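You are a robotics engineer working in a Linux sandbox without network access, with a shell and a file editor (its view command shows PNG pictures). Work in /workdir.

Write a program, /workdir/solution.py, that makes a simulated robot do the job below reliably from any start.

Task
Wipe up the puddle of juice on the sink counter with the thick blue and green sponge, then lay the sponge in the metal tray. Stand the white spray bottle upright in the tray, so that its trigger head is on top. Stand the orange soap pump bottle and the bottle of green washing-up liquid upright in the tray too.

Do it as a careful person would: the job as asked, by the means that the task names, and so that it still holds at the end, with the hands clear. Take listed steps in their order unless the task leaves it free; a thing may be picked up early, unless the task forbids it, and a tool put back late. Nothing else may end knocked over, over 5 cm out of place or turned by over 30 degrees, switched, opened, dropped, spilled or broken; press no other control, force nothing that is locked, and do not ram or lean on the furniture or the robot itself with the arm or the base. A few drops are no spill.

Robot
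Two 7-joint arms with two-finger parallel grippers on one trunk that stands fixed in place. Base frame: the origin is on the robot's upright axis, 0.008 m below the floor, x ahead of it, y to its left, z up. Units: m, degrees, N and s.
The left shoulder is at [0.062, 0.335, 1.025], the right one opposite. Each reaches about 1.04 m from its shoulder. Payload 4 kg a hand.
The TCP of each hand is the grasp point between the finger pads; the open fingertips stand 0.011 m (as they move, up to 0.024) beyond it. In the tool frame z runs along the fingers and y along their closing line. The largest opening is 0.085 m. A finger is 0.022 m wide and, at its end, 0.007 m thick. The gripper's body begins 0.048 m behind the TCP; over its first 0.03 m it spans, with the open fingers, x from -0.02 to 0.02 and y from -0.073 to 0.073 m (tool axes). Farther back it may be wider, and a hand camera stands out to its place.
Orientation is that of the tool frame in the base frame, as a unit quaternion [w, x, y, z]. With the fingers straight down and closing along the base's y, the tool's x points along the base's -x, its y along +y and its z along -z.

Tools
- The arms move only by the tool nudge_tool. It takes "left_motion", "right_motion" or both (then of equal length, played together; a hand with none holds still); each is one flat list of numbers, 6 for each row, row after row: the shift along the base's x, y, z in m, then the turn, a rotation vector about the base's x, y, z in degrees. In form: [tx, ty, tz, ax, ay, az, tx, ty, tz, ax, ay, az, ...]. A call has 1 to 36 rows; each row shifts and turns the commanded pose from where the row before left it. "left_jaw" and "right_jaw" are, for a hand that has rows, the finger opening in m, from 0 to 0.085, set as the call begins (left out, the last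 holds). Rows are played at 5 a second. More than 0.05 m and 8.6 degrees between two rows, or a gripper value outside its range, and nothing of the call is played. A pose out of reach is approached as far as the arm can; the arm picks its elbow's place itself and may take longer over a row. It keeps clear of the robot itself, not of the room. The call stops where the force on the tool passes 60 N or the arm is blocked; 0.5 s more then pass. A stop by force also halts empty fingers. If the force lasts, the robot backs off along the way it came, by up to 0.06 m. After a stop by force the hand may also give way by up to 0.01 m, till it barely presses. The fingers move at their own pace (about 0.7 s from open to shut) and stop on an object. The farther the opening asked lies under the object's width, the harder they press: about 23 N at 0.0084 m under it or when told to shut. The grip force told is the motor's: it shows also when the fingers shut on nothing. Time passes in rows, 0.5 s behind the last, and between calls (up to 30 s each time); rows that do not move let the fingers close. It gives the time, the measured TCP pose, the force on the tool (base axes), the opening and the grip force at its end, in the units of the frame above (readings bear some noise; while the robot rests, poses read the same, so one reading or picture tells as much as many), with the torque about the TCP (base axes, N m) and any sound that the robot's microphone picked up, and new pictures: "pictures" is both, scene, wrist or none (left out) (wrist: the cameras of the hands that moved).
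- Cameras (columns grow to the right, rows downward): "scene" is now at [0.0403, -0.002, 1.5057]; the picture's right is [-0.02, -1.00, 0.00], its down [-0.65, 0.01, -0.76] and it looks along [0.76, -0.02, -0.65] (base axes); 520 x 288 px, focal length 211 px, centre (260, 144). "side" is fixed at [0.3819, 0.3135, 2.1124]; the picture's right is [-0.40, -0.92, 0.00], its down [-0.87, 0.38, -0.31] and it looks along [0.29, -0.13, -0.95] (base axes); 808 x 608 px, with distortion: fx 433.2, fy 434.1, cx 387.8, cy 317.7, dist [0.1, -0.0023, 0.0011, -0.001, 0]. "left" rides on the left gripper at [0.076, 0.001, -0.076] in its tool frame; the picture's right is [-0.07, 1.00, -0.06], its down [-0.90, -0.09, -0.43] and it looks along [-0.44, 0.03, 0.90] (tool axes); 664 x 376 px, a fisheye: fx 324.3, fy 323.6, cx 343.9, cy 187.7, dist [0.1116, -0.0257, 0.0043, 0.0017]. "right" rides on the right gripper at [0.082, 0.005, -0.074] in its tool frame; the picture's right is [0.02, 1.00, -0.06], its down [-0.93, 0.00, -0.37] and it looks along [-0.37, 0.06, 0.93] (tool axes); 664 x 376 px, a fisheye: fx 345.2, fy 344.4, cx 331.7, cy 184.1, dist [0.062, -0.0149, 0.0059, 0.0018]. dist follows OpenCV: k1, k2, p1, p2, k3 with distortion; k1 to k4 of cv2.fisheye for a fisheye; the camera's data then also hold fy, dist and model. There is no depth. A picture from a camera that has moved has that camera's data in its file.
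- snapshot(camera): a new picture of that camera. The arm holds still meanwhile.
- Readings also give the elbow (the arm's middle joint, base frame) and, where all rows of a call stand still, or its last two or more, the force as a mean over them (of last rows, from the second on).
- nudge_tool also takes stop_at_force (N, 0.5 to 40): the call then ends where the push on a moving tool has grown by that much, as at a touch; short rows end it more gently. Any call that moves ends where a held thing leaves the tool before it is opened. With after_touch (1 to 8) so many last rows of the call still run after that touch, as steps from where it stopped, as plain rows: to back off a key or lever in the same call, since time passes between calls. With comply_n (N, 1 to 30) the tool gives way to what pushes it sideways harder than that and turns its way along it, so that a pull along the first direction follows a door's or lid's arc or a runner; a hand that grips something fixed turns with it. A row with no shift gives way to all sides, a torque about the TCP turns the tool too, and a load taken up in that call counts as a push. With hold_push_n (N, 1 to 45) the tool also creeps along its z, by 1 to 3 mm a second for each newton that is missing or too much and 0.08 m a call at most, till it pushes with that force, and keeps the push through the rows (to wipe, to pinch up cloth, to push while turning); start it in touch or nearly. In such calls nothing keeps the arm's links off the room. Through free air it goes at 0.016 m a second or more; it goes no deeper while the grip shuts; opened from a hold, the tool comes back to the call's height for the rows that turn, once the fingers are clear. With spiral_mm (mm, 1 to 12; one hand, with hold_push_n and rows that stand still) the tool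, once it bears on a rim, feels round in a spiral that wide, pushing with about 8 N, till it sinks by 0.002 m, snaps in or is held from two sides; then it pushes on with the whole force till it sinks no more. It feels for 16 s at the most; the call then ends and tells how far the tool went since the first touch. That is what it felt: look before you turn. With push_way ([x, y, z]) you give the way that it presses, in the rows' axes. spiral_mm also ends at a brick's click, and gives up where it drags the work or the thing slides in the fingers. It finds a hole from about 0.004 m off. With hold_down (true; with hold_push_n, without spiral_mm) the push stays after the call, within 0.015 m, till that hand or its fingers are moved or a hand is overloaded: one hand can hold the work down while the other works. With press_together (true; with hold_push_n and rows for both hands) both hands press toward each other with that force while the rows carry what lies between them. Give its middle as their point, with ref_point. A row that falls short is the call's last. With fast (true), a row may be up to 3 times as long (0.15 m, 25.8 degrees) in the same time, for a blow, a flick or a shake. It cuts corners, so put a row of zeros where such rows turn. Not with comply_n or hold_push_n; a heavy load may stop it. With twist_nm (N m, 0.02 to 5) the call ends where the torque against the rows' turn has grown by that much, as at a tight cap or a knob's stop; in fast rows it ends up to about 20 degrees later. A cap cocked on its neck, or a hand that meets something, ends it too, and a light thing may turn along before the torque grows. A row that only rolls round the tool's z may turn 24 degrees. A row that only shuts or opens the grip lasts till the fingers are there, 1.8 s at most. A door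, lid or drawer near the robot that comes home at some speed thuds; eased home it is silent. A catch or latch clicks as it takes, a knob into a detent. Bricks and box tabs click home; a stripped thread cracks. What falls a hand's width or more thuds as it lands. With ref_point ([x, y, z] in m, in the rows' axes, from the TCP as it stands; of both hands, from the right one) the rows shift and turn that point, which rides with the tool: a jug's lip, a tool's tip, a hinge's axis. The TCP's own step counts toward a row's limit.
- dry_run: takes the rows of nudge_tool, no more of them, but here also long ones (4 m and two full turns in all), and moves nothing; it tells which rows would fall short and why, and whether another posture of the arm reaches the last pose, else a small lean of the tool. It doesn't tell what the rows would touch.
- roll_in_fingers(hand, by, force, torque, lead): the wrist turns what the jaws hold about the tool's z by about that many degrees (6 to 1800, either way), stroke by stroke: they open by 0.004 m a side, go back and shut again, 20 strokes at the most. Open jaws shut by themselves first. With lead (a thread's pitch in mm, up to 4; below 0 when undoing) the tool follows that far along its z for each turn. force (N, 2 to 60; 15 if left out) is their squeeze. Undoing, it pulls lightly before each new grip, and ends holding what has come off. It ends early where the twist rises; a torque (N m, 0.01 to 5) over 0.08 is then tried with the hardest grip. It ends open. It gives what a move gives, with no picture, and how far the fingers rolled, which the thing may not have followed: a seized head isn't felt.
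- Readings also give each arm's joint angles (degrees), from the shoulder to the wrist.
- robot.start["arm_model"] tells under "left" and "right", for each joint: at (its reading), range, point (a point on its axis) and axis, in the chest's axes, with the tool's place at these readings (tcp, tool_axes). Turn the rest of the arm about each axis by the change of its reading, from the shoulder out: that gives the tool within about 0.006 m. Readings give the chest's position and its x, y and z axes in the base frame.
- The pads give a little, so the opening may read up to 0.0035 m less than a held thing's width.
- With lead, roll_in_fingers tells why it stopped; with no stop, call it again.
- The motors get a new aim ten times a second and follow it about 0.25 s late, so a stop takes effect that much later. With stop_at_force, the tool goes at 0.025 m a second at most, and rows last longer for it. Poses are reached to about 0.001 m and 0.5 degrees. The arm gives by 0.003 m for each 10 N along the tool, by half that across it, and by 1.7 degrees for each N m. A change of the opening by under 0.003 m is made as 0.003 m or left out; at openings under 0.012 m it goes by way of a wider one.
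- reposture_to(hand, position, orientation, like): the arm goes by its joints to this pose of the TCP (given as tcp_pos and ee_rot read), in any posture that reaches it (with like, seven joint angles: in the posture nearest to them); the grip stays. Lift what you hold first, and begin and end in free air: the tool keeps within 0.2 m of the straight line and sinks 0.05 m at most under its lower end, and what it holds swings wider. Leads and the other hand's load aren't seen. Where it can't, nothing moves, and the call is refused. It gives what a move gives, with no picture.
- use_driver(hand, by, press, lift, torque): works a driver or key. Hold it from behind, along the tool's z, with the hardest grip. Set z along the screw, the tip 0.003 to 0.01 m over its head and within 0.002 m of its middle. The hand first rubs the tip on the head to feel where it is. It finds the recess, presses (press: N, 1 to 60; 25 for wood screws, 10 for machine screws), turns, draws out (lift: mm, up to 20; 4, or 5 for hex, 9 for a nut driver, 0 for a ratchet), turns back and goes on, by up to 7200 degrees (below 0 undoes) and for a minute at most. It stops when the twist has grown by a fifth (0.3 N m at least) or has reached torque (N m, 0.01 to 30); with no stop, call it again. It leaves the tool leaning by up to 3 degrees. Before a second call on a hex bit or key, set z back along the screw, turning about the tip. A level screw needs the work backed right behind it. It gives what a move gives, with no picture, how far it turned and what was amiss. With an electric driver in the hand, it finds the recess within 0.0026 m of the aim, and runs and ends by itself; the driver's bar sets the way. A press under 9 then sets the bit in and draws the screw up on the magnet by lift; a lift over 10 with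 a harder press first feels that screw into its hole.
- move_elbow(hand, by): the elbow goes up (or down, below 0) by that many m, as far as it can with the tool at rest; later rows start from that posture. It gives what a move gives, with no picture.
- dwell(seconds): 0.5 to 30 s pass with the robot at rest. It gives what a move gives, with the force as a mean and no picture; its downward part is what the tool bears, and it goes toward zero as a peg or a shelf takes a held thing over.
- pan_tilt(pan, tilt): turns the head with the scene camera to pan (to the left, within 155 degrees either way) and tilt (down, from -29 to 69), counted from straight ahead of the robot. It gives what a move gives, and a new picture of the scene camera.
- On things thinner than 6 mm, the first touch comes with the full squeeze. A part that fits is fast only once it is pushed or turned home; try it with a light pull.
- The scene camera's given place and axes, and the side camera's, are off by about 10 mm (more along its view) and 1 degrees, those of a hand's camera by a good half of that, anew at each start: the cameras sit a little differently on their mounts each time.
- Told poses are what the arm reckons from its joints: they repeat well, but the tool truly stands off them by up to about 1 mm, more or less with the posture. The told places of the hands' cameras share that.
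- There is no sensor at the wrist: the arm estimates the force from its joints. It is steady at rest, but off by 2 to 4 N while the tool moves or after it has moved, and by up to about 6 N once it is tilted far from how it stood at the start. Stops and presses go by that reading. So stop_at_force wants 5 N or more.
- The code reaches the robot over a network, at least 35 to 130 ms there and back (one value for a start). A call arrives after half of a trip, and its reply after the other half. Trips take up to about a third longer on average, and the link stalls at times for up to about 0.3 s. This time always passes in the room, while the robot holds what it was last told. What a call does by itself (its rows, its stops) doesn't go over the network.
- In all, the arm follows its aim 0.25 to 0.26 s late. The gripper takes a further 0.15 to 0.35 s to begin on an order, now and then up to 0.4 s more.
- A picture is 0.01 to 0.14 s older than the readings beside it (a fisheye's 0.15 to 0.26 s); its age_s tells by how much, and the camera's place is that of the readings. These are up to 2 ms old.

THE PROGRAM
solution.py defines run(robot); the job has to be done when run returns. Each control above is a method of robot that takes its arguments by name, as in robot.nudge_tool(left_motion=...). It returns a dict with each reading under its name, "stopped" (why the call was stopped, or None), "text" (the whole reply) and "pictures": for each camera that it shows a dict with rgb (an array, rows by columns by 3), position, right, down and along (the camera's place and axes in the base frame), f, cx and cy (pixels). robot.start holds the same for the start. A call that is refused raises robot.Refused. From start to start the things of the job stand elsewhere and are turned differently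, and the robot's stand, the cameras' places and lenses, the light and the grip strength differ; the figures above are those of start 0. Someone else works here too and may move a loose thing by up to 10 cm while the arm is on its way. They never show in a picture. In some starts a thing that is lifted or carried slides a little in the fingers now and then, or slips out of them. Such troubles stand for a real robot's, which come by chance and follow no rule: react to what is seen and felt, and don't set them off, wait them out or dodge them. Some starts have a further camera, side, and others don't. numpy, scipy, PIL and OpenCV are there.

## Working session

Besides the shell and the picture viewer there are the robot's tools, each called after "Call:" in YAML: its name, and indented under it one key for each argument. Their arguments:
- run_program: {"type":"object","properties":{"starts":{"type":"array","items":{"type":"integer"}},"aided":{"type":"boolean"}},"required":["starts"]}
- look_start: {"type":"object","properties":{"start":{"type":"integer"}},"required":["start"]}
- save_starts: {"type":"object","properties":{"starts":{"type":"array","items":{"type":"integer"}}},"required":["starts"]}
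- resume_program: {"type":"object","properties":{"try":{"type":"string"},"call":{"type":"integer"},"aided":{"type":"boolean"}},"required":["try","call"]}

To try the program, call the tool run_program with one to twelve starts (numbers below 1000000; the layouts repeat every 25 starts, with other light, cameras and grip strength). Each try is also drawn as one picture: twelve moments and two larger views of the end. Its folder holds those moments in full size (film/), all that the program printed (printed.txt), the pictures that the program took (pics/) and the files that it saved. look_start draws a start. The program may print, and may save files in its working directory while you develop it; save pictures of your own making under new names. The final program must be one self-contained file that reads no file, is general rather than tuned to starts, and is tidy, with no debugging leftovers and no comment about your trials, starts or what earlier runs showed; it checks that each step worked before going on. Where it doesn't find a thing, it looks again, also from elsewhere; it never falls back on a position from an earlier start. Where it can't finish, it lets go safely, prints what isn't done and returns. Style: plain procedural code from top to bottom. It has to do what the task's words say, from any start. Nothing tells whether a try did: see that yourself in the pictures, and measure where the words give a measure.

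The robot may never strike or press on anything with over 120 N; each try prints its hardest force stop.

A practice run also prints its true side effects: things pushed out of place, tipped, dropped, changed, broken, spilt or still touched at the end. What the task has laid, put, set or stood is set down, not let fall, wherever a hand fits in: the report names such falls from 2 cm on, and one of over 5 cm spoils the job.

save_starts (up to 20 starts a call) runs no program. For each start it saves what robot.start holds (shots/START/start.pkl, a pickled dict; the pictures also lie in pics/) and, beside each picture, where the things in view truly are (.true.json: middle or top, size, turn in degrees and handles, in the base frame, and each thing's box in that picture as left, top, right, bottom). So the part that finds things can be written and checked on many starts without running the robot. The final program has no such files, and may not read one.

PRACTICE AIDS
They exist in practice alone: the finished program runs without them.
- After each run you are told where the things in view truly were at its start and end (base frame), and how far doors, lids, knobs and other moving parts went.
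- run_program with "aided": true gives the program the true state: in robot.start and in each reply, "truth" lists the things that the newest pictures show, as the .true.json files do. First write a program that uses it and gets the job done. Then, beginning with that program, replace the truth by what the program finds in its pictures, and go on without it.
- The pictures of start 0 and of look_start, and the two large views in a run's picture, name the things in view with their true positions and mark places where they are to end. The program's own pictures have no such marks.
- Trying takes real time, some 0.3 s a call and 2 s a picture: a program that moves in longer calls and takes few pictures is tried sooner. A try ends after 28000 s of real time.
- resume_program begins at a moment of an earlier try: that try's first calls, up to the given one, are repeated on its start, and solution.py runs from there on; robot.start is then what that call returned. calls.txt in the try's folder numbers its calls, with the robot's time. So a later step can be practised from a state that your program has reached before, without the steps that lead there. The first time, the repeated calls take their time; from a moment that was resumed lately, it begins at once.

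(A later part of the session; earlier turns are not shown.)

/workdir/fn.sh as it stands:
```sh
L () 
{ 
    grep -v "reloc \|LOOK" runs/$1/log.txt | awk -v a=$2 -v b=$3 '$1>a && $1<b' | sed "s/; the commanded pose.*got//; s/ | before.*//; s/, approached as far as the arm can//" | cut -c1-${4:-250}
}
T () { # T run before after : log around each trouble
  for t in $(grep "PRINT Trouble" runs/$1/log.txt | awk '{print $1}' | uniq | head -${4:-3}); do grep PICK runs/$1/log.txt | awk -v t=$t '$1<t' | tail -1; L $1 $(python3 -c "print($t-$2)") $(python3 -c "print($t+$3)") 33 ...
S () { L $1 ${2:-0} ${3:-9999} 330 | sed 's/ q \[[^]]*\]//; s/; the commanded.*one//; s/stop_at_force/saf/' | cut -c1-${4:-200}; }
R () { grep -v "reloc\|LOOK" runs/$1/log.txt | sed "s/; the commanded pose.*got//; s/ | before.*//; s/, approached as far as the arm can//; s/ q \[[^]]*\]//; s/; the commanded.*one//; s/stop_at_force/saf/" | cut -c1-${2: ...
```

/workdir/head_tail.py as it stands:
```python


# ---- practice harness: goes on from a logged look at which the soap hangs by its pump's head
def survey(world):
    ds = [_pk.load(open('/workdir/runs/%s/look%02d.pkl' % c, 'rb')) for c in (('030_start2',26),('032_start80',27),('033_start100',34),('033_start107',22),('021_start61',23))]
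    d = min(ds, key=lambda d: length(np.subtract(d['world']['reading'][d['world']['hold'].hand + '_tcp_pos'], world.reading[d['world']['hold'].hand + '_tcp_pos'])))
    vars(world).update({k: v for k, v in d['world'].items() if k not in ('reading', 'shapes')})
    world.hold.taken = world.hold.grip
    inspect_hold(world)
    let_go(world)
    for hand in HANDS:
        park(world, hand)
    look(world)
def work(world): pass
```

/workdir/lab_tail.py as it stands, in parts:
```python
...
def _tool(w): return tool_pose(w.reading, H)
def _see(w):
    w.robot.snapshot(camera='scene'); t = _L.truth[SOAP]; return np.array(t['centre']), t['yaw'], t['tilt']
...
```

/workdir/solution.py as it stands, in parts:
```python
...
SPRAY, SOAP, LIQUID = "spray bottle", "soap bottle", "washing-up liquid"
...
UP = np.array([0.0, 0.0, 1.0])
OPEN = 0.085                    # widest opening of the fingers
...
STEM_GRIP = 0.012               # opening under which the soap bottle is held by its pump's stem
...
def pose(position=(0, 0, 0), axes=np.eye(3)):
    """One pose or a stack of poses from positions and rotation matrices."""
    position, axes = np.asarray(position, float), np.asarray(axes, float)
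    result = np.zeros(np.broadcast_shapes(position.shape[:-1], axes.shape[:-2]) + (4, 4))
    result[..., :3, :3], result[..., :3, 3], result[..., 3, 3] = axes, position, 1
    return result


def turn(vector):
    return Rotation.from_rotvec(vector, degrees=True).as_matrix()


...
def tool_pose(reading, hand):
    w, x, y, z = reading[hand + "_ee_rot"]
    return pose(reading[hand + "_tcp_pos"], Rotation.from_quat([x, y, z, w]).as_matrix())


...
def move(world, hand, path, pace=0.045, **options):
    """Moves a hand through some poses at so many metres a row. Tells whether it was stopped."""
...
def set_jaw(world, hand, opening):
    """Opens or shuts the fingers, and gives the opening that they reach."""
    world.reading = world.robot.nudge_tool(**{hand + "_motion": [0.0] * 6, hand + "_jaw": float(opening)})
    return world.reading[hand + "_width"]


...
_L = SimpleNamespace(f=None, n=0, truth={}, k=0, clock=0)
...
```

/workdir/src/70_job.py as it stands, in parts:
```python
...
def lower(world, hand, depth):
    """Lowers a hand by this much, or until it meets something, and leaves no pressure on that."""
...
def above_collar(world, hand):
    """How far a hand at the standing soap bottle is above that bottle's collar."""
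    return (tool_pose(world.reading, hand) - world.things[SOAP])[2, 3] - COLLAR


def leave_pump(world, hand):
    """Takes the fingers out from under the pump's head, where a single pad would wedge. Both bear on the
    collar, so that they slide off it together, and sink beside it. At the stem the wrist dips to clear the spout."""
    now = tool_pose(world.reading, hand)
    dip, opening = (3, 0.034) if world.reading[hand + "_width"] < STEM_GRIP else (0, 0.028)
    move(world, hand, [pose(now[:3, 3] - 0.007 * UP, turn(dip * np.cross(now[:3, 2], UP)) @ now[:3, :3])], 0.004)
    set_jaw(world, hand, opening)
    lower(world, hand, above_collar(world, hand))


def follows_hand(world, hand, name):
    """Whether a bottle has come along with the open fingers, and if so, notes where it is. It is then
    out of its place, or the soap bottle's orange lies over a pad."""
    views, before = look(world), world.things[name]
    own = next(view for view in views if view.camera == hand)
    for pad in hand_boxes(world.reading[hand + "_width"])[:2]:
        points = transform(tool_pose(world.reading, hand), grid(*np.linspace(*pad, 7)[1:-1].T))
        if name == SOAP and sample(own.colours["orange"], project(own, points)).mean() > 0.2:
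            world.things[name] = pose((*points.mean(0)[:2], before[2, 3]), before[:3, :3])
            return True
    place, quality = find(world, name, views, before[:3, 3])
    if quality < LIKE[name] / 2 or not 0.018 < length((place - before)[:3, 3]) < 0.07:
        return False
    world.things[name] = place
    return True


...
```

```bash
cd /workdir && . fn.sh; for r in 062_start2 063_start2 064_start80; do R $r 170 | sed -n '4,15p'; echo; done; grep -B9 "LAB v2 first" runs/060_start2/log.txt | sed 's/ q \[[^]]*\]//' | grep nudge | cut -c1-150 | sed -n '1,24p'
```

```text
 190.6 #8 nudge r 11 {'saf': 6} [0.9089, -0.195, 1.0794] F [-1.6, 0.4, -0.5] w 0.0229 33.1 row 9 (right hand): FORCE   T:soap [0.911, -0.189, 0.995] y-121.0 t2
 190.6   INHAND soap b at [0.915, -0.187, 0.989] yaw -118 tilt 1 ERR [4, 2, -6] dyaw 3 truetilt 2 slid 0
 190.6   above collar 18
 192.3 #12 nudge r 3  [0.9086, -0.1944, 1.0791] F [-1.9, 0.0, 5.0] w 0.0229 34.1   
 194.7 #13 nudge r 1 {'right_jaw': 0.028} [0.9086, -0.1946, 1.079] F [-0.8, -0.1, -1.2] w 0.0276 0.0   
 194.7   above collar 18
 195.9 #14 nudge r 6 {'saf': 8} [0.9089, -0.1936, 1.0774] F [-1.7, 0.2, -0.5] w 0.0276 0.2 row 3 (right hand): FORCE  
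 197.0 #15 nudge r 1 {'right_jaw': 0.0416} [0.9087, -0.1952, 1.076] F [-1.5, -0.1, -0.7] w 0.0416 0.1   
 198.2 #16 nudge r 3 {'saf': 8} [0.9092, -0.1954, 1.0716] F [-2.2, -0.3, -0.5] w 0.0416 0.0   
 199.6 #17 nudge r 1 {'right_jaw': 0.085} [0.9092, -0.1956, 1.0717] F [-2.1, -0.3, -0.6] w 0.0853 0.1   
 200.9 #18 nudge r 4  [0.889, -0.2084, 1.0788] F [-2.5, 0.3, -1.0] w 0.0853 0.2   
 200.9   find  soap b at [0.911, -0.187, 0.993] yaw -120 tilt 0 ERR [2, 0, -1] dyaw 1 truetilt 0 q 0.64

 190.3 #8 nudge r 11 {'saf': 6} [0.9089, -0.196, 1.0809] F [-2.1, 0.8, 0.2] w 0.0231 33.1 row 8 (right hand): FORCE   T:soap [0.916, -0.187, 0.995] y-121.0 t2
 190.3   INHAND soap b at [0.922, -0.186, 0.989] yaw -120 tilt 1 ERR [6, 1, -6] dyaw 1 truetilt 2 slid 2
 190.3   above collar 19
 192.1 #12 nudge r 3  [0.9086, -0.1956, 1.0803] F [-2.3, -0.2, 4.9] w 0.0231 34.1   
 194.1 #13 nudge r 1 {'right_jaw': 0.028} [0.9082, -0.1958, 1.0803] F [-1.4, 0.1, -0.6] w 0.0281 0.0   
 194.1   above collar 19
 195.3 #14 nudge r 6 {'saf': 8} [0.9098, -0.1951, 1.078] F [-0.8, 0.7, 1.8] w 0.0281 0.4 row 4 (right hand): FORCE  
 196.5 #15 nudge r 1 {'right_jaw': 0.0421} [0.9085, -0.1963, 1.0768] F [-1.4, 0.5, 0.8] w 0.0421 0.0   
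 197.6 #16 nudge r 3 {'saf': 8} [0.9086, -0.1962, 1.0726] F [-0.8, 0.1, 0.0] w 0.0421 0.1   
 199.0 #17 nudge r 1 {'right_jaw': 0.085} [0.9087, -0.1961, 1.0722] F [-0.9, 0.6, -0.5] w 0.0853 0.0   
 200.4 #18 nudge r 4  [0.8887, -0.2089, 1.0796] F [-0.9, 0.8, -1.8] w 0.0853 0.0   
 200.4   find  soap b at [0.916, -0.186, 0.993] yaw -120 tilt 0 ERR [2, 1, -1] dyaw 1 truetilt 0 q 0.64

 214.7 #8 nudge l 2  [0.9782, 0.0959, 1.091] F [0.2, 1.5, -6.5] w 0.0235 31.1   
 217.1 #9 nudge l 13 {'saf': 6} [0.9783, 0.0957, 1.0696] F [0.3, 2.3, -3.2] w 0.0235 30.7 row 9 (left hand): FORCE   T:soap [0.989, 0.098, 0.982] y171.0 t2
 217.1   INHAND soap b at [0.988, 0.095, 0.989] yaw -180 tilt 1 ERR [-1, -3, 7] dyaw 9 truetilt 2 slid 0
 217.1   above collar 19
 219.1 #13 nudge l 3  [0.9779, 0.0958, 1.0676] F [0.2, 2.5, 1.2] w 0.0235 30.6   
 221.1 #14 nudge l 1 {'left_jaw': 0.028} [0.9778, 0.0959, 1.0676] F [0.0, 2.1, -1.5] w 0.0275 0.5   
 221.1   above collar 17
 222.7 #15 nudge l 6 {'saf': 8} [0.9784, 0.0971, 1.0658] F [1.4, 3.5, -1.2] w 0.0279 0.3 row 5 (left hand): FORCE  
 223.9 #16 nudge l 1 {'left_jaw': 0.0419} [0.978, 0.0955, 1.065] F [-1.2, 2.0, -2.6] w 0.042 0.0   
 225.2 #17 nudge l 3 {'saf': 8} [0.9781, 0.0955, 1.0603] F [-0.5, 1.6, -2.1] w 0.042 0.1   
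 226.8 #18 nudge l 1 {'left_jaw': 0.085} [0.9781, 0.0953, 1.0605] F [-0.5, 1.5, -2.1] w 0.0853 0.1   
 228.3 #19 nudge l 4  [0.9534, 0.0972, 1.0661] F [-0.9, 2.4, -3.3] w 0.0853 0.0   

 201.2 #4 nudge r 4  [0.9036, -0.1887, 1.0779] F [-1.9, 0.2, -3.8] w 0.0289 0.1    T:soap [0.908, -0.185, 0.995] y-122.0 t2
 202.3 #5 nudge r 1 {'right_jaw': 0.0} [0.9038, -0.1886, 1.0795] F [-2.1, 0.4, -0.9] w 0.0237 33.5    T:soap [0.902, -0.189, 0.996] y-126.0 t6
 203.7 #6 nudge r 4  [0.9041, -0.1882, 1.0997] F [-2.0, 0.8, -4.4] w 0.0237 33.6    T:soap [0.902, -0.188, 1.017] y-126.0 t6
 205.5 #8 nudge r 6  [0.8549, -0.192, 1.0985] F [-0.2, 0.9, -3.3] w 0.0237 33.5    T:soap [0.863, -0.192, 1.016] y-121.0 t2
 207.8 #9 nudge r 11 {'stop_at_force': 6} [0.8557, -0.1913, 1.0778] F [-0.8, -0.8, -1.3] w 0.0237 33.7 row 9 (right hand): FORCE; the commanded pose n
 209.0 #10 nudge r 3  [0.8547, -0.1916, 1.0777] F [-1.6, -1.2, 4.2] w 0.0237 33.8   
 211.0 #11 nudge r 1 {'right_jaw': 0.028} [0.8545, -0.1917, 1.0777] F [-0.9, -0.6, -1.8] w 0.0281 0.3   
 212.2 #12 nudge r 5 {'stop_at_force': 8} [0.856, -0.193, 1.0761] F [-1.2, -1.9, -0.4] w 0.0281 0.2 row 3 (right hand): FORCE; the commanded pose now 
 213.5 #13 nudge r 1 {'right_jaw': 0.085} [0.855, -0.1918, 1.0756] F [-1.8, -0.6, -2.5] w 0.0853 0.0   
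 276.0 #64 nudge r 3  [0.8551, -0.2051, 1.077] F [-2.1, -0.2, -1.3] w 0.0289 0.1   
 277.1 #65 nudge r 1 {'right_jaw': 0.0} [0.8551, -0.2052, 1.0772] F [-2.0, -0.3, -1.1] w 0.0239 34.3   
 278.5 #66 nudge r 4  [0.8554, -0.204, 1.0971] F [-1.4, 0.1, -4.5] w 0.0239 33.7    T:soap [0.858, -0.201, 1.014] y-129.0 t1
 280.9 #68 nudge r 5  [0.8564, -0.1941, 1.0978] F [-0.8, 0.8, -4.8] w 0.0239 33.4    T:soap [0.862, -0.188, 1.015] y-121.0 t3
 283.0 #69 nudge r 12 {'stop_at_force': 6} [0.858, -0.1937, 1.0781] F [-2.6, -0.3, -2.1] w 0.0239 33.6 row 8 (right hand): FORCE; the commanded pose n
 284.2 #70 nudge r 3  [0.857, -0.1941, 1.0781] F [-1.9, -0.9, 4.7] w 0.0239 34.1   
 286.9 #71 nudge r 1 {'right_jaw': 0.028} [0.8573, -0.194, 1.0772] F [-1.9, -1.4, -1.4] w 0.0281 0.4    T:soap [0.865, -0.186, 0.995] y-121.0 t1
 288.5 #72 nudge r 5 {'stop_at_force': 8} [0.8574, -0.1951, 1.0541] F [0.4, -0.5, -2.2] w 0.0281 0.1   
 290.1 #73 nudge r 1 {'right_jaw': 0.085} [0.8574, -0.1947, 1.0553] F [0.0, -0.4, -2.3] w 0.0848 0.0   
 295.2 #77 nudge r 4  [0.8598, -0.1885, 1.0781] F [-2.5, 2.3, -2.1] w 0.0291 0.0   
 296.5 #78 nudge r 1 {'right_jaw': 0.0} [0.8601, -0.1895, 1.0797] F [-2.7, 2.1, 0.4] w 0.0237 34.2    T:soap [0.863, -0.187, 0.995] y-124.0 t3
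 297.9 #79 nudge r 4  [0.8601, -0.1894, 1.0992] F [-1.0, 1.8, -3.7] w 0.0237 33.3    T:soap [0.863, -0.188, 1.015] y-124.0 t3
 299.1 #81 nudge r 3  [0.8558, -0.1922, 1.0987] F [0.0, 1.2, -3.6] w 0.0237 34.0    T:soap [0.863, -0.189, 1.015] y-121.0 t1
 301.3 #82 nudge r 11 {'stop_at_force': 6} [0.8558, -0.1922, 1.0788] F [-0.8, -0.5, -0.5] w 0.0237 33.6 row 8 (right hand): FORCE; the commanded pose 
 302.4 #83 nudge r 3  [0.8558, -0.1926, 1.0787] F [-0.9, -1.2, 5.0] w 0.0237 33.7   
```

```bash
cd /workdir && python3 - <<'E'
p='src/70_job.py'; s=open(p).read()
s=s.replace('''    dip, opening = (3, 0.034) if world.reading[hand + "_width"] < STEM_GRIP else (0, 0.028)
''','''    dip, openings = (3, [0.034]) if world.reading[hand + "_width"] < STEM_GRIP else (0, [0.028, 0.034])
''')
s=s.replace('''    set_jaw(world, hand, opening)
    lower(world, hand, above_collar(world, hand))
''','''    for opening in openings:
        set_jaw(world, hand, opening)
        lower(world, hand, max(above_collar(world, hand), 0))
''')
open(p,'w').write(s)
E
bash build.sh && cat head_tail.py >> solution.py
```

```text
1705 solution.py
```

Call:
resume_program:
  try: "030_start2"
  call: 139
  aided: true

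```text
start 2: the program ran to its end; ended at 213 s after 29 calls; force stops 0; side effects: none; picture: runs/065_start2/film.png
truly, at the start (base frame, m): sponge middle [0.577, 0.483, 0.942]; baking tray middle [0.667, 0.1, 0.937], turned 178.0 degrees; spray bottle middle [0.508, -0.326, 1.06], turned -62.0 degrees; hand soap bottle middle [0.923, -0.185, 0.994], turned -112.0 degrees; washing-up liquid bottle middle [0.963, 0.101, 1.027], turned -149.0 degrees; spray bottle trigger middle [0.491, -0.293, 1.151], turned to -0.0 degrees (shut 0.0, open 20.0)
truly, at the end (base frame, m): sponge middle [0.564, 0.148, 0.945]; baking tray middle [0.667, 0.1, 0.937], turned 178.0 degrees; spray bottle middle [0.56, 0.026, 1.064], turned -14.0 degrees; hand soap bottle middle [0.909, -0.187, 0.994], turned -121.0 degrees; washing-up liquid bottle middle [0.963, 0.101, 1.027], turned -149.0 degrees
truly, parts that move: spray bottle trigger turns from 0 (shut) to 20 (open) degrees: -0 at the start, -0 to -0 on the way, -0 at the end; hand soap pump slides from 0 (shut) to 12 (open) mm: -0 at the start, -0 to 0.4 on the way, -0 at the end; hanging paper towel turns from 0 (shut) to 50 (open) degrees: -0 at the start, -0 to -0 on the way, -0 at the end
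Not done: the soap bottle isn't in the tray as asked; the washing-up liquid isn't in the tray as asked.
```

Call:
resume_program:
  try: "030_start2"
  call: 139
  aided: true

```text
start 2: the program ran to its end; ended at 212 s after 29 calls; force stops 0; side effects: none; picture: runs/066_start2/film.png
truly, at the start (base frame, m): sponge middle [0.577, 0.483, 0.942]; baking tray middle [0.667, 0.1, 0.937], turned 178.0 degrees; spray bottle middle [0.508, -0.326, 1.06], turned -62.0 degrees; hand soap bottle middle [0.923, -0.185, 0.994], turned -112.0 degrees; washing-up liquid bottle middle [0.963, 0.101, 1.027], turned -149.0 degrees; spray bottle trigger middle [0.491, -0.293, 1.151], turned to -0.0 degrees (shut 0.0, open 20.0)
truly, at the end (base frame, m): sponge middle [0.564, 0.148, 0.945]; baking tray middle [0.667, 0.1, 0.937], turned 178.0 degrees; spray bottle middle [0.56, 0.026, 1.064], turned -14.0 degrees; hand soap bottle middle [0.909, -0.189, 0.994], turned -121.0 degrees; washing-up liquid bottle middle [0.963, 0.101, 1.027], turned -149.0 degrees
truly, parts that move: spray bottle trigger turns from 0 (shut) to 20 (open) degrees: -0 at the start, -0 to -0 on the way, -0 at the end; hand soap pump slides from 0 (shut) to 12 (open) mm: -0 at the start, -0 to 0.4 on the way, -0 at the end; hanging paper towel turns from 0 (shut) to 50 (open) degrees: -0 at the start, -0 to -0 on the way, -0 at the end
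Not done: the soap bottle isn't in the tray as asked; the washing-up liquid isn't in the tray as asked.
```

Call:
resume_program:
  try: "030_start2"
  call: 139
  aided: true

```text
start 2: the program ran to its end; ended at 212 s after 29 calls; force stops 0; side effects: none; picture: runs/067_start2/film.png
truly, at the start (base frame, m): sponge middle [0.577, 0.483, 0.942]; baking tray middle [0.667, 0.1, 0.937], turned 178.0 degrees; spray bottle middle [0.508, -0.326, 1.06], turned -62.0 degrees; hand soap bottle middle [0.923, -0.185, 0.994], turned -112.0 degrees; washing-up liquid bottle middle [0.963, 0.101, 1.027], turned -149.0 degrees; spray bottle trigger middle [0.491, -0.293, 1.151], turned to -0.0 degrees (shut 0.0, open 20.0)
truly, at the end (base frame, m): sponge middle [0.564, 0.148, 0.945]; baking tray middle [0.667, 0.1, 0.937], turned 178.0 degrees; spray bottle middle [0.56, 0.026, 1.064], turned -14.0 degrees; hand soap bottle middle [0.909, -0.189, 0.994], turned -121.0 degrees; washing-up liquid bottle middle [0.963, 0.101, 1.027], turned -149.0 degrees
truly, parts that move: spray bottle trigger turns from 0 (shut) to 20 (open) degrees: -0 at the start, -0 to -0 on the way, -0 at the end; hand soap pump slides from 0 (shut) to 12 (open) mm: -0 at the start, -0 to 0.4 on the way, -0 at the end; hanging paper towel turns from 0 (shut) to 50 (open) degrees: -0 at the start, -0 to -0 on the way, -0 at the end
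Not done: the soap bottle isn't in the tray as asked; the washing-up liquid isn't in the tray as asked.
```

Call:
resume_program:
  try: "032_start80"
  call: 146
  aided: true

```text
start 80: the program ran to its end; ended at 244 s after 30 calls; force stops 0; side effects: none; picture: runs/068_start80/film.png
truly, at the start (base frame, m): sponge middle [0.627, 0.445, 0.929]; baking tray middle [0.691, -0.042, 0.926], turned -152.0 degrees; spray bottle middle [0.73, -0.549, 1.047], turned 166.0 degrees; hand soap bottle middle [0.986, 0.096, 0.981], turned 170.0 degrees; washing-up liquid bottle middle [0.814, 0.367, 1.014], turned -92.0 degrees
truly, at the end (base frame, m): sponge middle [0.549, -0.039, 0.934]; baking tray middle [0.691, -0.042, 0.926], turned -152.0 degrees; spray bottle middle [0.61, -0.166, 1.052], turned 161.0 degrees; hand soap bottle middle [0.991, 0.1, 0.981], turned 171.0 degrees; washing-up liquid bottle middle [0.814, 0.367, 1.014], turned -92.0 degrees
truly, parts that move: hand soap pump slides from 0 (shut) to 12 (open) mm: -0 at the start, -0 to 2.3 on the way, -0 at the end; spray bottle trigger turns from 0 (shut) to 20 (open) degrees: -0 at the start, -0 to -0 on the way, -0 at the end
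Not done: the soap bottle isn't in the tray as asked; the washing-up liquid isn't in the tray as asked.
```

```bash
cd /workdir && . fn.sh; for r in 065_start2 066_start2 067_start2 068_start80; do R $r 150 | sed -n '4,18p' | grep nudge; echo; done
```

```text
 190.6 #8 nudge r 11 {'saf': 6} [0.9089, -0.195, 1.0794] F [-1.6, 0.4, -0.5] w 0.0229 33.1 row 9 (right hand): FORCE   T:soap [0.911, -0.189, 0.995] y
 192.2 #12 nudge r 3  [0.9086, -0.1944, 1.0791] F [-2.0, -0.2, 5.0] w 0.0229 34.1   
 194.8 #13 nudge r 1 {'right_jaw': 0.028} [0.9085, -0.1945, 1.079] F [-1.3, -0.5, -1.7] w 0.0276 0.0   
 196.0 #14 nudge r 6 {'saf': 8} [0.9092, -0.1935, 1.0771] F [-2.1, -0.3, -1.1] w 0.0276 0.2 row 3 (right hand): FORCE  
 197.2 #15 nudge r 1 {'right_jaw': 0.034} [0.9087, -0.195, 1.077] F [-2.5, 0.1, -0.4] w 0.0341 0.4   
 198.6 #16 nudge r 5 {'saf': 8} [0.9089, -0.1941, 1.0761] F [-2.5, -0.1, -0.6] w 0.0341 0.1 row 4 (right hand): FORCE  
 199.9 #17 nudge r 1 {'right_jaw': 0.0481} [0.9089, -0.1953, 1.0761] F [-2.3, -0.7, -2.1] w 0.0481 0.2   
 201.1 #18 nudge r 3 {'saf': 8} [0.9086, -0.1949, 1.0713] F [-2.6, -0.5, -1.2] w 0.0481 0.1   
 202.5 #19 nudge r 1 {'right_jaw': 0.085} [0.9086, -0.1949, 1.0714] F [-2.5, -0.4, -1.2] w 0.0848 0.0   
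 203.8 #20 nudge r 4  [0.8887, -0.2088, 1.0781] F [-1.5, 0.7, -2.1] w 0.0848 0.0   

 190.5 #8 nudge r 11 {'saf': 6} [0.9088, -0.1961, 1.0794] F [-2.4, 0.5, 0.3] w 0.0229 33.1 row 9 (right hand): FORCE   T:soap [0.911, -0.19, 0.995] y-
 192.1 #12 nudge r 3  [0.9092, -0.1961, 1.0789] F [-2.6, -0.3, 5.6] w 0.0229 33.9   
 194.1 #13 nudge r 1 {'right_jaw': 0.028} [0.9087, -0.1963, 1.0787] F [-1.6, 0.1, -1.0] w 0.0276 0.3   
 195.2 #14 nudge r 6 {'saf': 8} [0.9093, -0.1943, 1.0769] F [-1.8, 0.6, 1.1] w 0.0276 0.4 row 3 (right hand): FORCE  
 196.4 #15 nudge r 1 {'right_jaw': 0.034} [0.9091, -0.1959, 1.0767] F [-1.6, 1.0, 0.6] w 0.0335 0.2   
 197.9 #16 nudge r 5 {'saf': 8} [0.9091, -0.1955, 1.0619] F [-0.3, 0.6, -0.7] w 0.0341 0.0   
 199.1 #17 nudge r 1 {'right_jaw': 0.0481} [0.9091, -0.1956, 1.0619] F [-0.2, 0.2, -0.9] w 0.0481 0.0   
 200.3 #18 nudge r 3 {'saf': 8} [0.9092, -0.1952, 1.0568] F [-0.2, 0.6, -0.6] w 0.0481 0.0   
 201.6 #19 nudge r 1 {'right_jaw': 0.085} [0.9092, -0.1952, 1.0568] F [-0.2, 0.6, -0.5] w 0.0848 0.1   
 203.0 #20 nudge r 4  [0.8892, -0.2094, 1.0637] F [-0.9, 2.0, -2.0] w 0.0848 0.0   

 190.5 #8 nudge r 11 {'saf': 6} [0.9088, -0.1961, 1.0794] F [-2.4, 0.5, 0.3] w 0.0229 33.1 row 9 (right hand): FORCE   T:soap [0.911, -0.19, 0.995] y-
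 192.1 #12 nudge r 3  [0.909, -0.1962, 1.0789] F [-2.2, -0.5, 5.6] w 0.0229 33.9   
 194.1 #13 nudge r 1 {'right_jaw': 0.028} [0.9086, -0.1963, 1.0788] F [-1.3, -0.1, -1.1] w 0.0276 0.3   
 195.3 #14 nudge r 6 {'saf': 8} [0.9085, -0.195, 1.0773] F [-1.3, 1.1, 1.1] w 0.0276 0.2 row 3 (right hand): FORCE  
 196.4 #15 nudge r 1 {'right_jaw': 0.034} [0.9096, -0.1958, 1.077] F [-1.7, 0.6, 0.4] w 0.0335 0.1   
 198.0 #16 nudge r 5 {'saf': 8} [0.9092, -0.1956, 1.0613] F [-1.5, 0.5, 0.0] w 0.0341 0.0   
 199.2 #17 nudge r 1 {'right_jaw': 0.0481} [0.9093, -0.196, 1.0612] F [-1.3, 0.2, -0.4] w 0.0481 0.0   
 200.3 #18 nudge r 3 {'saf': 8} [0.9093, -0.1955, 1.0559] F [-1.3, 0.4, -0.7] w 0.0481 0.0   
 201.5 #19 nudge r 1 {'right_jaw': 0.085} [0.9092, -0.1955, 1.0559] F [-1.3, 0.4, -0.6] w 0.0848 0.1   
 202.8 #20 nudge r 4  [0.8889, -0.2094, 1.0636] F [-1.3, 2.2, -1.7] w 0.0848 0.0   

 214.7 #8 nudge l 2  [0.9785, 0.0956, 1.0903] F [-0.6, 1.8, -6.2] w 0.0235 30.7   
 217.2 #9 nudge l 13 {'saf': 6} [0.9783, 0.0962, 1.0695] F [0.5, 2.5, -2.1] w 0.0235 30.7 row 9 (left hand): FORCE   T:soap [0.989, 0.098, 0.982] y171
 219.1 #13 nudge l 3  [0.9783, 0.0958, 1.0672] F [-0.1, 2.4, 2.2] w 0.0235 30.6   
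 221.2 #14 nudge l 1 {'left_jaw': 0.028} [0.9784, 0.0956, 1.068] F [-0.1, 2.3, -2.2] w 0.0275 0.2   
 222.8 #15 nudge l 6 {'saf': 8} [0.9784, 0.0964, 1.0659] F [0.8, 2.7, -3.1] w 0.0279 0.4 row 5 (left hand): FORCE  
 224.0 #16 nudge l 1 {'left_jaw': 0.034} [0.9788, 0.095, 1.0659] F [-0.5, 2.9, -2.1] w 0.034 0.1   
 225.7 #17 nudge l 5 {'saf': 8} [0.9788, 0.0955, 1.0654] F [0.1, 2.5, -2.0] w 0.034 0.1 row 5 (left hand): FORCE  
 226.9 #18 nudge l 1 {'left_jaw': 0.048} [0.9788, 0.0955, 1.0649] F [0.4, 2.4, -2.9] w 0.0481 0.2   
 228.1 #19 nudge l 3 {'saf': 8} [0.9787, 0.0959, 1.0597] F [-0.6, 1.8, -2.8] w 0.0481 0.0   
 230.0 #20 nudge l 1 {'left_jaw': 0.085} [0.9787, 0.0957, 1.0598] F [-0.6, 1.8, -2.8] w 0.0848 0.0   
 231.4 #21 nudge l 4  [0.954, 0.097, 1.0648] F [0.5, 1.8, -4.2] w 0.0848 0.1   
```

```bash
cd /workdir && python3 - <<'E'
p='src/70_job.py'; s=open(p).read()
a=s.index('def leave_pump('); b=s.index('def follows_hand(')
s=s[:a]+'''def leave_pump(world, hand):
    """Takes the fingers out from under the pump's head, where a single pad would wedge. Both bear on the
    collar, so that they slide off it together; at the stem the wrist also dips to clear the spout. They are
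    free once they can sink beside the collar. If they can't, they shut and begin again."""
    for _ in range(3):
        now = tool_pose(world.reading, hand)
        dip, first = (3, 0.034) if world.reading[hand + "_width"] < STEM_GRIP else (0, 0.028)
        move(world, hand, [pose(now[:3, 3] - 0.007 * UP, turn(dip * np.cross(now[:3, 2], UP)) @ now[:3, :3])], 0.004)
        for opening in (first, first + 0.007, first + 0.021):
            set_jaw(world, hand, opening)
            lower(world, hand, above_collar(world, hand))
            if above_collar(world, hand) < 0.004:
                return
        set_jaw(world, hand, 0)


'''+s[b:]
open(p,'w').write(s)
E
cat > lab_variants.py <<'E'
TRIALS, PITCHES, HEIGHTS, YAW = 50, (12, 20, 20, 32), (0.149, 0.156), -121
def vA(w):
    w.things[SOAP] = pose((0.86, -0.19, 0.925)); n = _L.n
    leave_pump(w, H); k = _L.n - n
    set_jaw(w, H, w.reading[H + '_width'] + 0.014); lower(w, H, 0.005); set_jaw(w, H, OPEN)
    return 'calls %d' % k
def vB(w):
    set_jaw(w, H, OPEN); c, yaw, tilt = _see(w)
    off = (c - _tool(w)[:3, 3]) @ _tool(w)[:3, 1]
    if abs(off) < 0.02: return 'not provoked'
    set_jaw(w, H, 0)
    return 'provoked w %.4f ' % w.reading[H + '_width'] + vA(w)
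VARIANTS = dict(vA=vA, vA2=vA, vB=vB)
E
bash build.sh && cat lab_tail.py >> solution.py
```

```text
1710 solution.py
```

Call:
resume_program:
  try: "059_start2"
  call: 154
  aided: true

```text
start 2: the program ran to its end; ended at 361 s after 129 calls; force stops 0; side effects: hand soap tipped; picture: runs/069_start2/film.png
truly, at the start (base frame, m): sponge middle [0.577, 0.483, 0.942]; baking tray middle [0.667, 0.1, 0.937], turned 178.0 degrees; spray bottle middle [0.508, -0.326, 1.06], turned -62.0 degrees; hand soap bottle middle [0.923, -0.185, 0.994], turned -112.0 degrees; washing-up liquid bottle middle [0.963, 0.101, 1.027], turned -149.0 degrees; spray bottle trigger middle [0.491, -0.293, 1.151], turned to -0.0 degrees (shut 0.0, open 20.0)
truly, at the end (base frame, m): sponge middle [0.564, 0.148, 0.945]; baking tray middle [0.667, 0.1, 0.937], turned 178.0 degrees; spray bottle middle [0.56, 0.026, 1.064], turned -14.0 degrees; hand soap bottle middle [0.948, -0.215, 0.948], turned -119.0 degrees; washing-up liquid bottle middle [0.963, 0.101, 1.027], turned -149.0 degrees; hand soap pump middle [1.033, -0.259, 0.952], slid to -0.0 (shut 0.0, open 0.012); hanging paper towel middle [0.945, -0.421, 1.07], turned to -0.0 degrees (shut 0.0, open 50.0); wooden paddle middle [1.02, -0.409, 1.027], turned -92.0 degrees; washing-up liquid cap middle [0.963, 0.101, 1.12], turned -149.0 degrees; paper towel roll middle [0.939, -0.537, 1.086], turned 178.0 degrees; paper towel stand middle [0.934, -0.543, 1.091], turned 167.0 degrees; spray bottle trigger middle [0.524, 0.035, 1.154], turned to -0.0 degrees (shut 0.0, open 20.0)
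truly, parts that move: spray bottle trigger turns from 0 (shut) to 20 (open) degrees: -0 at the start, -0 to -0 on the way, -0 at the end; hand soap pump slides from 0 (shut) to 12 (open) mm: -0 at the start, -0 to 1 on the way, -0 at the end; hanging paper towel turns from 0 (shut) to 50 (open) degrees: -0 at the start, -0 to -0 on the way, -0 at the end
Not done: the soap bottle isn't in the tray as asked; the washing-up liquid isn't in the tray as asked.
```

```bash
cd /workdir && cp solution_final_v6.py solution.py; grep LAB runs/069_start2/log.txt | cut -c8-150
```

```text
LAB vB first w 0.0231 z 0.152 pitch 11 err [2.0, -0.0] -> sank 20 off 8 tilt 0 yaw -102 provoked w 0.0075 calls 7 ok
LAB vB first w 0.0231 z 0.154 pitch 16 err [2.0, 1.0] -> sank -0 off -10 tilt 0 yaw -120 not provoked ok
LAB vA2 first w 0.0237 z 0.153 pitch 15 err [2.0, 2.0] -> sank 20 off -13 tilt 0 yaw -121 calls 7 ok
LAB vB first w 0.0229 z 0.153 pitch 13 err [1.0, 2.0] -> sank 20 off -16 tilt 0 yaw -92 provoked w 0.0075 calls 7 ok
LAB vA2 first w 0.0244 z 0.151 pitch 12 err [1.0, -2.0] -> sank 27 off -0 tilt 0 yaw -105 calls 3 ok
LAB vB first w 0.0231 z 0.162 pitch 34 err [2.0, 0.0] -> sank 7 off 77 tilt 90 yaw -119 provoked w 0.0237 calls 24 WEDGED
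```

```bash
cd /workdir && . fn.sh; R 069_start2 200 | grep -v "above collar" | tail -42 | cut -c1-190; R 069_start2 200 | grep -v "above collar" | grep -B16 "LAB vA2 first w 0.0237"
```

```text
 308.9 #88 nudge r 3 {'saf': 8} [0.8559, -0.1925, 1.0487] F [-0.6, 0.6, -0.2] w 0.0424 0.1   
 310.2 #89 nudge r 1 {'right_jaw': 0.085} [0.8558, -0.1924, 1.0496] F [-0.5, 0.7, -0.8] w 0.0848 0.0   
 310.2 LAB vA2 first w 0.0244 z 0.151 pitch 12 err [1.0, -2.0] -> sank 27 off -0 tilt 0 yaw -105 calls 3 ok
 312.4 #91 nudge r 8  [0.8623, -0.1935, 1.0589] F [-1.1, -0.2, -1.5] w 0.0848 0.0   
 314.0 #92 nudge r 1 {'right_jaw': 0.029} [0.8623, -0.1933, 1.0593] F [-1.2, 0.0, -1.2] w 0.0291 0.1   
 315.5 #93 nudge r 4  [0.8618, -0.1926, 1.0835] F [-1.5, 0.0, -3.8] w 0.0291 0.1    T:soap [0.865, -0.182, 0.995] y-109.0 t3
 316.7 #94 nudge r 1 {'right_jaw': 0.0} [0.8618, -0.1922, 1.0843] F [-2.2, 0.1, -1.8] w 0.0247 33.7    T:soap [0.867, -0.184, 0.995] y-110.0 t3
 318.0 #95 nudge r 4  [0.8625, -0.1927, 1.1044] F [-0.9, 1.1, -5.7] w 0.0231 33.6    T:soap [0.868, -0.186, 1.014] y-112.0 t4
 319.6 #97 nudge r 5  [0.8566, -0.1926, 1.1047] F [-0.6, 0.6, -4.9] w 0.0231 34.0    T:soap [0.86, -0.188, 1.015] y-119.0 t6
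 321.8 #98 nudge r 12 {'saf': 6} [0.8562, -0.1932, 1.0866] F [-1.2, 1.6, -2.8] w 0.0231 33.9 row 8 (right hand): FORCE   T:soap [0.859, -0.188, 0.997] y-119.0 t6
 323.3 #99 nudge r 1 {'right_jaw': 0.085} [0.8562, -0.1921, 1.0872] F [-1.9, 1.2, -2.2] w 0.0853 0.5    T:soap [0.843, -0.154, 0.996] y-138.0 t4
 325.0 #101 nudge r 1 {'right_jaw': 0.0} [0.8561, -0.1928, 1.0879] F [-1.4, 0.1, 0.0] w 0.0237 33.9    T:soap [0.854, -0.162, 0.997] y-138.0 t15
 326.1 #102 nudge r 3  [0.8562, -0.1935, 1.0873] F [-1.5, -0.2, 5.0] w 0.0237 34.1   
 327.7 #103 nudge r 1 {'right_jaw': 0.028} [0.8559, -0.1936, 1.0872] F [-1.8, 0.5, -1.1] w 0.0281 0.0   
 328.9 #104 nudge r 8 {'saf': 8} [0.856, -0.1936, 1.0873] F [-2.4, 0.1, -1.2] w 0.0281 0.2 row 3 (right hand): FORCE  
 329.8 #105 nudge r 1 {'right_jaw': 0.035} [0.8558, -0.193, 1.087] F [-1.9, 0.5, -0.9] w 0.0348 0.1   
 331.3 #106 nudge r 8 {'saf': 8} [0.8562, -0.1932, 1.0871] F [-2.2, 0.6, 0.2] w 0.0348 0.2 row 4 (right hand): FORCE  
 332.4 #107 nudge r 1 {'right_jaw': 0.049} [0.8559, -0.1931, 1.0857] F [-2.8, 1.1, -0.7] w 0.0489 0.1    T:soap [0.85, -0.159, 0.997] y-138.0 t11
 333.9 #108 nudge r 7 {'saf': 8} [0.8558, -0.1921, 1.0859] F [-2.8, 1.4, -0.8] w 0.0491 0.5 row 5 (right hand): FORCE  
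 335.8 #109 nudge r 1 {'right_jaw': 0.0} [0.8563, -0.1928, 1.0873] F [-1.9, 0.3, 0.7] w 0.0224 33.9    T:soap [0.855, -0.162, 0.997] y-137.0 t15
 336.9 #110 nudge r 3  [0.856, -0.1927, 1.0871] F [-2.3, -0.8, 6.7] w 0.0221 33.1   
 338.5 #111 nudge r 1 {'right_jaw': 0.028} [0.8558, -0.1931, 1.0867] F [-1.6, -0.1, -2.5] w 0.0283 0.0    T:soap [0.85, -0.159, 0.997] y-136.0 t16
 339.6 #112 nudge r 8 {'saf': 8} [0.8571, -0.1929, 1.0869] F [-1.3, 0.7, -1.0] w 0.0283 0.1 row 3 (right hand): FORCE  
 340.8 #113 nudge r 1 {'right_jaw': 0.035} [0.8559, -0.1929, 1.0865] F [-1.6, 1.0, 0.1] w 0.0356 0.1   
 342.2 #114 nudge r 8 {'saf': 8} [0.8567, -0.1936, 1.0866] F [-2.6, -0.3, 0.3] w 0.0356 0.0 row 5 (right hand): FORCE  
 343.4 #115 nudge r 1 {'right_jaw': 0.049} [0.8561, -0.1926, 1.0859] F [-1.9, 0.5, -1.0] w 0.0497 0.3    T:soap [0.847, -0.156, 0.997] y-137.0 t13
 344.8 #116 nudge r 7 {'saf': 8} [0.8563, -0.1933, 1.0856] F [-2.3, -0.1, -1.1] w 0.0497 0.3 row 4 (right hand): FORCE  
 346.2 #117 nudge r 1 {'right_jaw': 0.0} [0.8562, -0.1925, 1.0872] F [-2.0, 0.7, -0.9] w 0.0185 33.6    T:soap [0.855, -0.161, 0.997] y-125.0 t15
 347.4 #118 nudge r 3  [0.8564, -0.1923, 1.0869] F [-2.6, 0.2, 4.4] w 0.0179 33.5   
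 348.9 #119 nudge r 1 {'right_jaw': 0.028} [0.8563, -0.1924, 1.0862] F [-1.7, -0.4, -2.6] w 0.0276 0.1    T:soap [0.852, -0.158, 0.997] y-124.0 t15
 350.0 #120 nudge r 8 {'saf': 8} [0.8573, -0.1918, 1.0866] F [-1.1, 0.6, -1.8] w 0.0276 0.0 row 3 (right hand): FORCE  
 351.2 #121 nudge r 1 {'right_jaw': 0.035} [0.8563, -0.1927, 1.0862] F [-1.5, -0.4, -2.7] w 0.0356 0.0    T:soap [0.847, -0.156, 0.996] y-123.0 t16
 352.6 #122 nudge r 8 {'saf': 8} [0.8574, -0.1927, 1.086] F [-1.3, 0.0, -2.3] w 0.0356 0.0 row 4 (right hand): FORCE  
 353.8 #123 nudge r 1 {'right_jaw': 0.049} [0.8564, -0.1925, 1.0851] F [-1.1, 0.3, -4.1] w 0.0497 0.1    T:soap [0.84, -0.151, 0.997] y-123.0 t17
 355.2 #124 nudge r 7 {'saf': 8} [0.8571, -0.1926, 1.0853] F [-0.9, 0.6, -1.6] w 0.0497 0.0 row 4 (right hand): FORCE  
 356.8 #125 nudge r 1 {'right_jaw': 0.0} [0.8568, -0.1927, 1.0846] F [-0.8, 0.3, -2.8] w 0.0 26.3    T:soap [0.948, -0.215, 0.948] y-119.0 t90
 358.2 #126 nudge r 1 {'right_jaw': 0.014} [0.8568, -0.1927, 1.0846] F [-0.8, 0.3, -2.7] w 0.014 0.1   
 359.3 #127 nudge r 3 {'saf': 8} [0.8569, -0.1925, 1.0798] F [-1.2, 0.3, -2.5] w 0.014 0.1   
 361.1 #128 nudge r 1 {'right_jaw': 0.085} [0.8569, -0.1925, 1.0799] F [-1.1, 0.3, -2.5] w 0.0848 0.0   
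 361.1 LAB vB first w 0.0231 z 0.162 pitch 34 err [2.0, 0.0] -> sank 7 off 77 tilt 90 yaw -119 provoked w 0.0237 calls 24 WEDGED
 361.1 PRINT Not done: the soap bottle isn't in the tray as asked; the washing-up liquid isn't in the tray as asked.
 361.1 END real 301 s cpu 1 s
 241.0 #36 nudge r 1 {'right_jaw': 0.029} [0.8489, -0.1862, 1.0566] F [-1.2, -0.1, -0.8] w 0.0291 0.1   
 242.3 #37 nudge r 4  [0.8499, -0.1851, 1.0771] F [-1.4, -0.5, -2.8] w 0.0291 0.0   
 243.5 #38 nudge r 1 {'right_jaw': 0.0} [0.8502, -0.1842, 1.0774] F [-1.5, -0.8, -1.9] w 0.0237 34.1   
 244.8 #39 nudge r 4  [0.8504, -0.1844, 1.0981] F [-0.5, 0.8, -3.3] w 0.0237 33.5    T:soap [0.856, -0.181, 1.015] y-122.0 t1
 246.1 #41 nudge r 3  [0.8557, -0.1919, 1.098] F [-2.7, 0.8, -3.0] w 0.0237 33.6    T:soap [0.856, -0.187, 1.015] y-121.0 t4
 248.3 #42 nudge r 11 {'saf': 6} [0.8557, -0.1915, 1.0785] F [-2.5, 0.6, 0.5] w 0.0237 33.4 row 8 (right hand): FORCE   T:soap [0.856, -0.187, 0.995] y-121.0 t4
 249.4 #43 nudge r 3  [0.8555, -0.1916, 1.0777] F [-2.8, 0.3, 5.5] w 0.0237 33.6   
 251.8 #44 nudge r 1 {'right_jaw': 0.028} [0.8552, -0.1916, 1.0777] F [-2.3, 0.7, -2.4] w 0.0276 0.0   
 253.1 #45 nudge r 5 {'saf': 8} [0.8553, -0.1903, 1.077] F [-1.3, 0.3, 1.8] w 0.0281 0.8 row 4 (right hand): FORCE   T:soap [0.85, -0.182, 0.996] y-122.0 t5
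 254.2 #46 nudge r 1 {'right_jaw': 0.035} [0.8553, -0.1916, 1.0761] F [-0.8, 1.0, 2.8] w 0.0348 0.5   
 255.7 #47 nudge r 5 {'saf': 8} [0.8554, -0.1905, 1.0756] F [-1.2, 0.5, 1.2] w 0.0348 0.3 row 5 (right hand): FORCE  
 257.0 #48 nudge r 1 {'right_jaw': 0.049} [0.8566, -0.1903, 1.0748] F [-1.1, -0.5, -2.2] w 0.0489 0.1    T:soap [0.848, -0.178, 0.995] y-121.0 t1
 258.6 #49 nudge r 5 {'saf': 8} [0.8554, -0.1899, 1.0631] F [0.0, 0.1, -1.2] w 0.0491 0.2   
 259.7 #50 nudge r 1 {'right_jaw': 0.0631} [0.8564, -0.1898, 1.0619] F [-0.3, 0.3, -1.1] w 0.0632 0.1   
 260.9 #51 nudge r 3 {'saf': 8} [0.8559, -0.1903, 1.0569] F [0.0, 0.3, -0.7] w 0.0632 0.1   
 262.3 #52 nudge r 1 {'right_jaw': 0.085} [0.8558, -0.1903, 1.0581] F [-0.3, 0.2, -0.9] w 0.0853 0.0   
 262.3 LAB vA2 first w 0.0237 z 0.153 pitch 15 err [2.0, 2.0] -> sank 20 off -13 tilt 0 yaw -121 calls 7 ok
```

```bash
cd /workdir && python3 - <<'E'
p='src/70_job.py'; s=open(p).read()
a=s.index('def leave_pump('); b=s.index('def follows_hand(')
s=s[:a]+'''def leave_pump(world, hand):
    """Takes the fingers out from under the pump's head, where a single pad would wedge. Both bear on the
    collar, so that they slide off it together; at the stem the wrist also dips to clear the spout. They
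    open step by step, until they can sink beside the collar."""
    now = tool_pose(world.reading, hand)
    dip, first = (3, 0.034) if world.reading[hand + "_width"] < STEM_GRIP else (0, 0.028)
    move(world, hand, [pose(now[:3, 3] - 0.007 * UP, turn(dip * np.cross(now[:3, 2], UP)) @ now[:3, :3])], 0.004)
    for opening in (first, first + 0.007, first + 0.021):
        set_jaw(world, hand, opening)
        lower(world, hand, above_collar(world, hand))
        if above_collar(world, hand) < 0.004:
            break


'''+s[b:]
open(p,'w').write(s)
E
cat > lab_variants.py <<'E'
TRIALS, PITCHES, HEIGHTS, YAW = 70, (12, 20, 20, 32), (0.149, 0.157), -121
def v0(w):
    set_jaw(w, H, w.reading[H + '_width'] + 0.014); lower(w, H, 0.005); set_jaw(w, H, OPEN)
def vA(w):
    w.things[SOAP] = pose((0.86, -0.19, 0.925)); n = _L.n
    leave_pump(w, H); k = _L.n - n
    v0(w)
    return 'calls %d' % k
VARIANTS = dict(vA=vA, vA2=vA, v0=v0)
E
bash build.sh && cat lab_tail.py >> solution.py
```

```text
1708 solution.py
```

Call:
resume_program:
  try: "059_start2"
  call: 154
  aided: true

```text
start 2: the program ran to its end; ended at 1509 s after 1019 calls; force stops 0; side effects: none; picture: runs/070_start2/film.png
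truly, at the start (base frame, m): sponge middle [0.577, 0.483, 0.942]; baking tray middle [0.667, 0.1, 0.937], turned 178.0 degrees; spray bottle middle [0.508, -0.326, 1.06], turned -62.0 degrees; hand soap bottle middle [0.923, -0.185, 0.994], turned -112.0 degrees; washing-up liquid bottle middle [0.963, 0.101, 1.027], turned -149.0 degrees; spray bottle trigger middle [0.491, -0.293, 1.151], turned to -0.0 degrees (shut 0.0, open 20.0)
truly, at the end (base frame, m): sponge middle [0.564, 0.148, 0.945]; baking tray middle [0.667, 0.1, 0.937], turned 178.0 degrees; spray bottle middle [0.56, 0.026, 1.064], turned -14.0 degrees; hand soap bottle middle [0.864, -0.19, 0.994], turned -125.0 degrees; washing-up liquid bottle middle [0.963, 0.101, 1.027], turned -149.0 degrees; hand soap pump middle [0.862, -0.185, 1.09], slid to -0.0 (shut 0.0, open 0.012); hanging paper towel middle [0.945, -0.421, 1.07], turned to -0.0 degrees (shut 0.0, open 50.0); wooden paddle middle [1.02, -0.409, 1.027], turned -92.0 degrees; washing-up liquid cap middle [0.963, 0.101, 1.12], turned -149.0 degrees; paper towel roll middle [0.939, -0.537, 1.086], turned 178.0 degrees; paper towel stand middle [0.934, -0.543, 1.091], turned 167.0 degrees; spray bottle trigger middle [0.524, 0.035, 1.154], turned to -0.0 degrees (shut 0.0, open 20.0)
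truly, parts that move: spray bottle trigger turns from 0 (shut) to 20 (open) degrees: -0 at the start, -0 to -0 on the way, -0 at the end; hand soap pump slides from 0 (shut) to 12 (open) mm: -0 at the start, -0 to 1.3 on the way, -0 at the end; hanging paper towel turns from 0 (shut) to 50 (open) degrees: -0 at the start, -0 to -0 on the way, -0 at the end
Not done: the soap bottle isn't in the tray as asked; the washing-up liquid isn't in the tray as asked.
```

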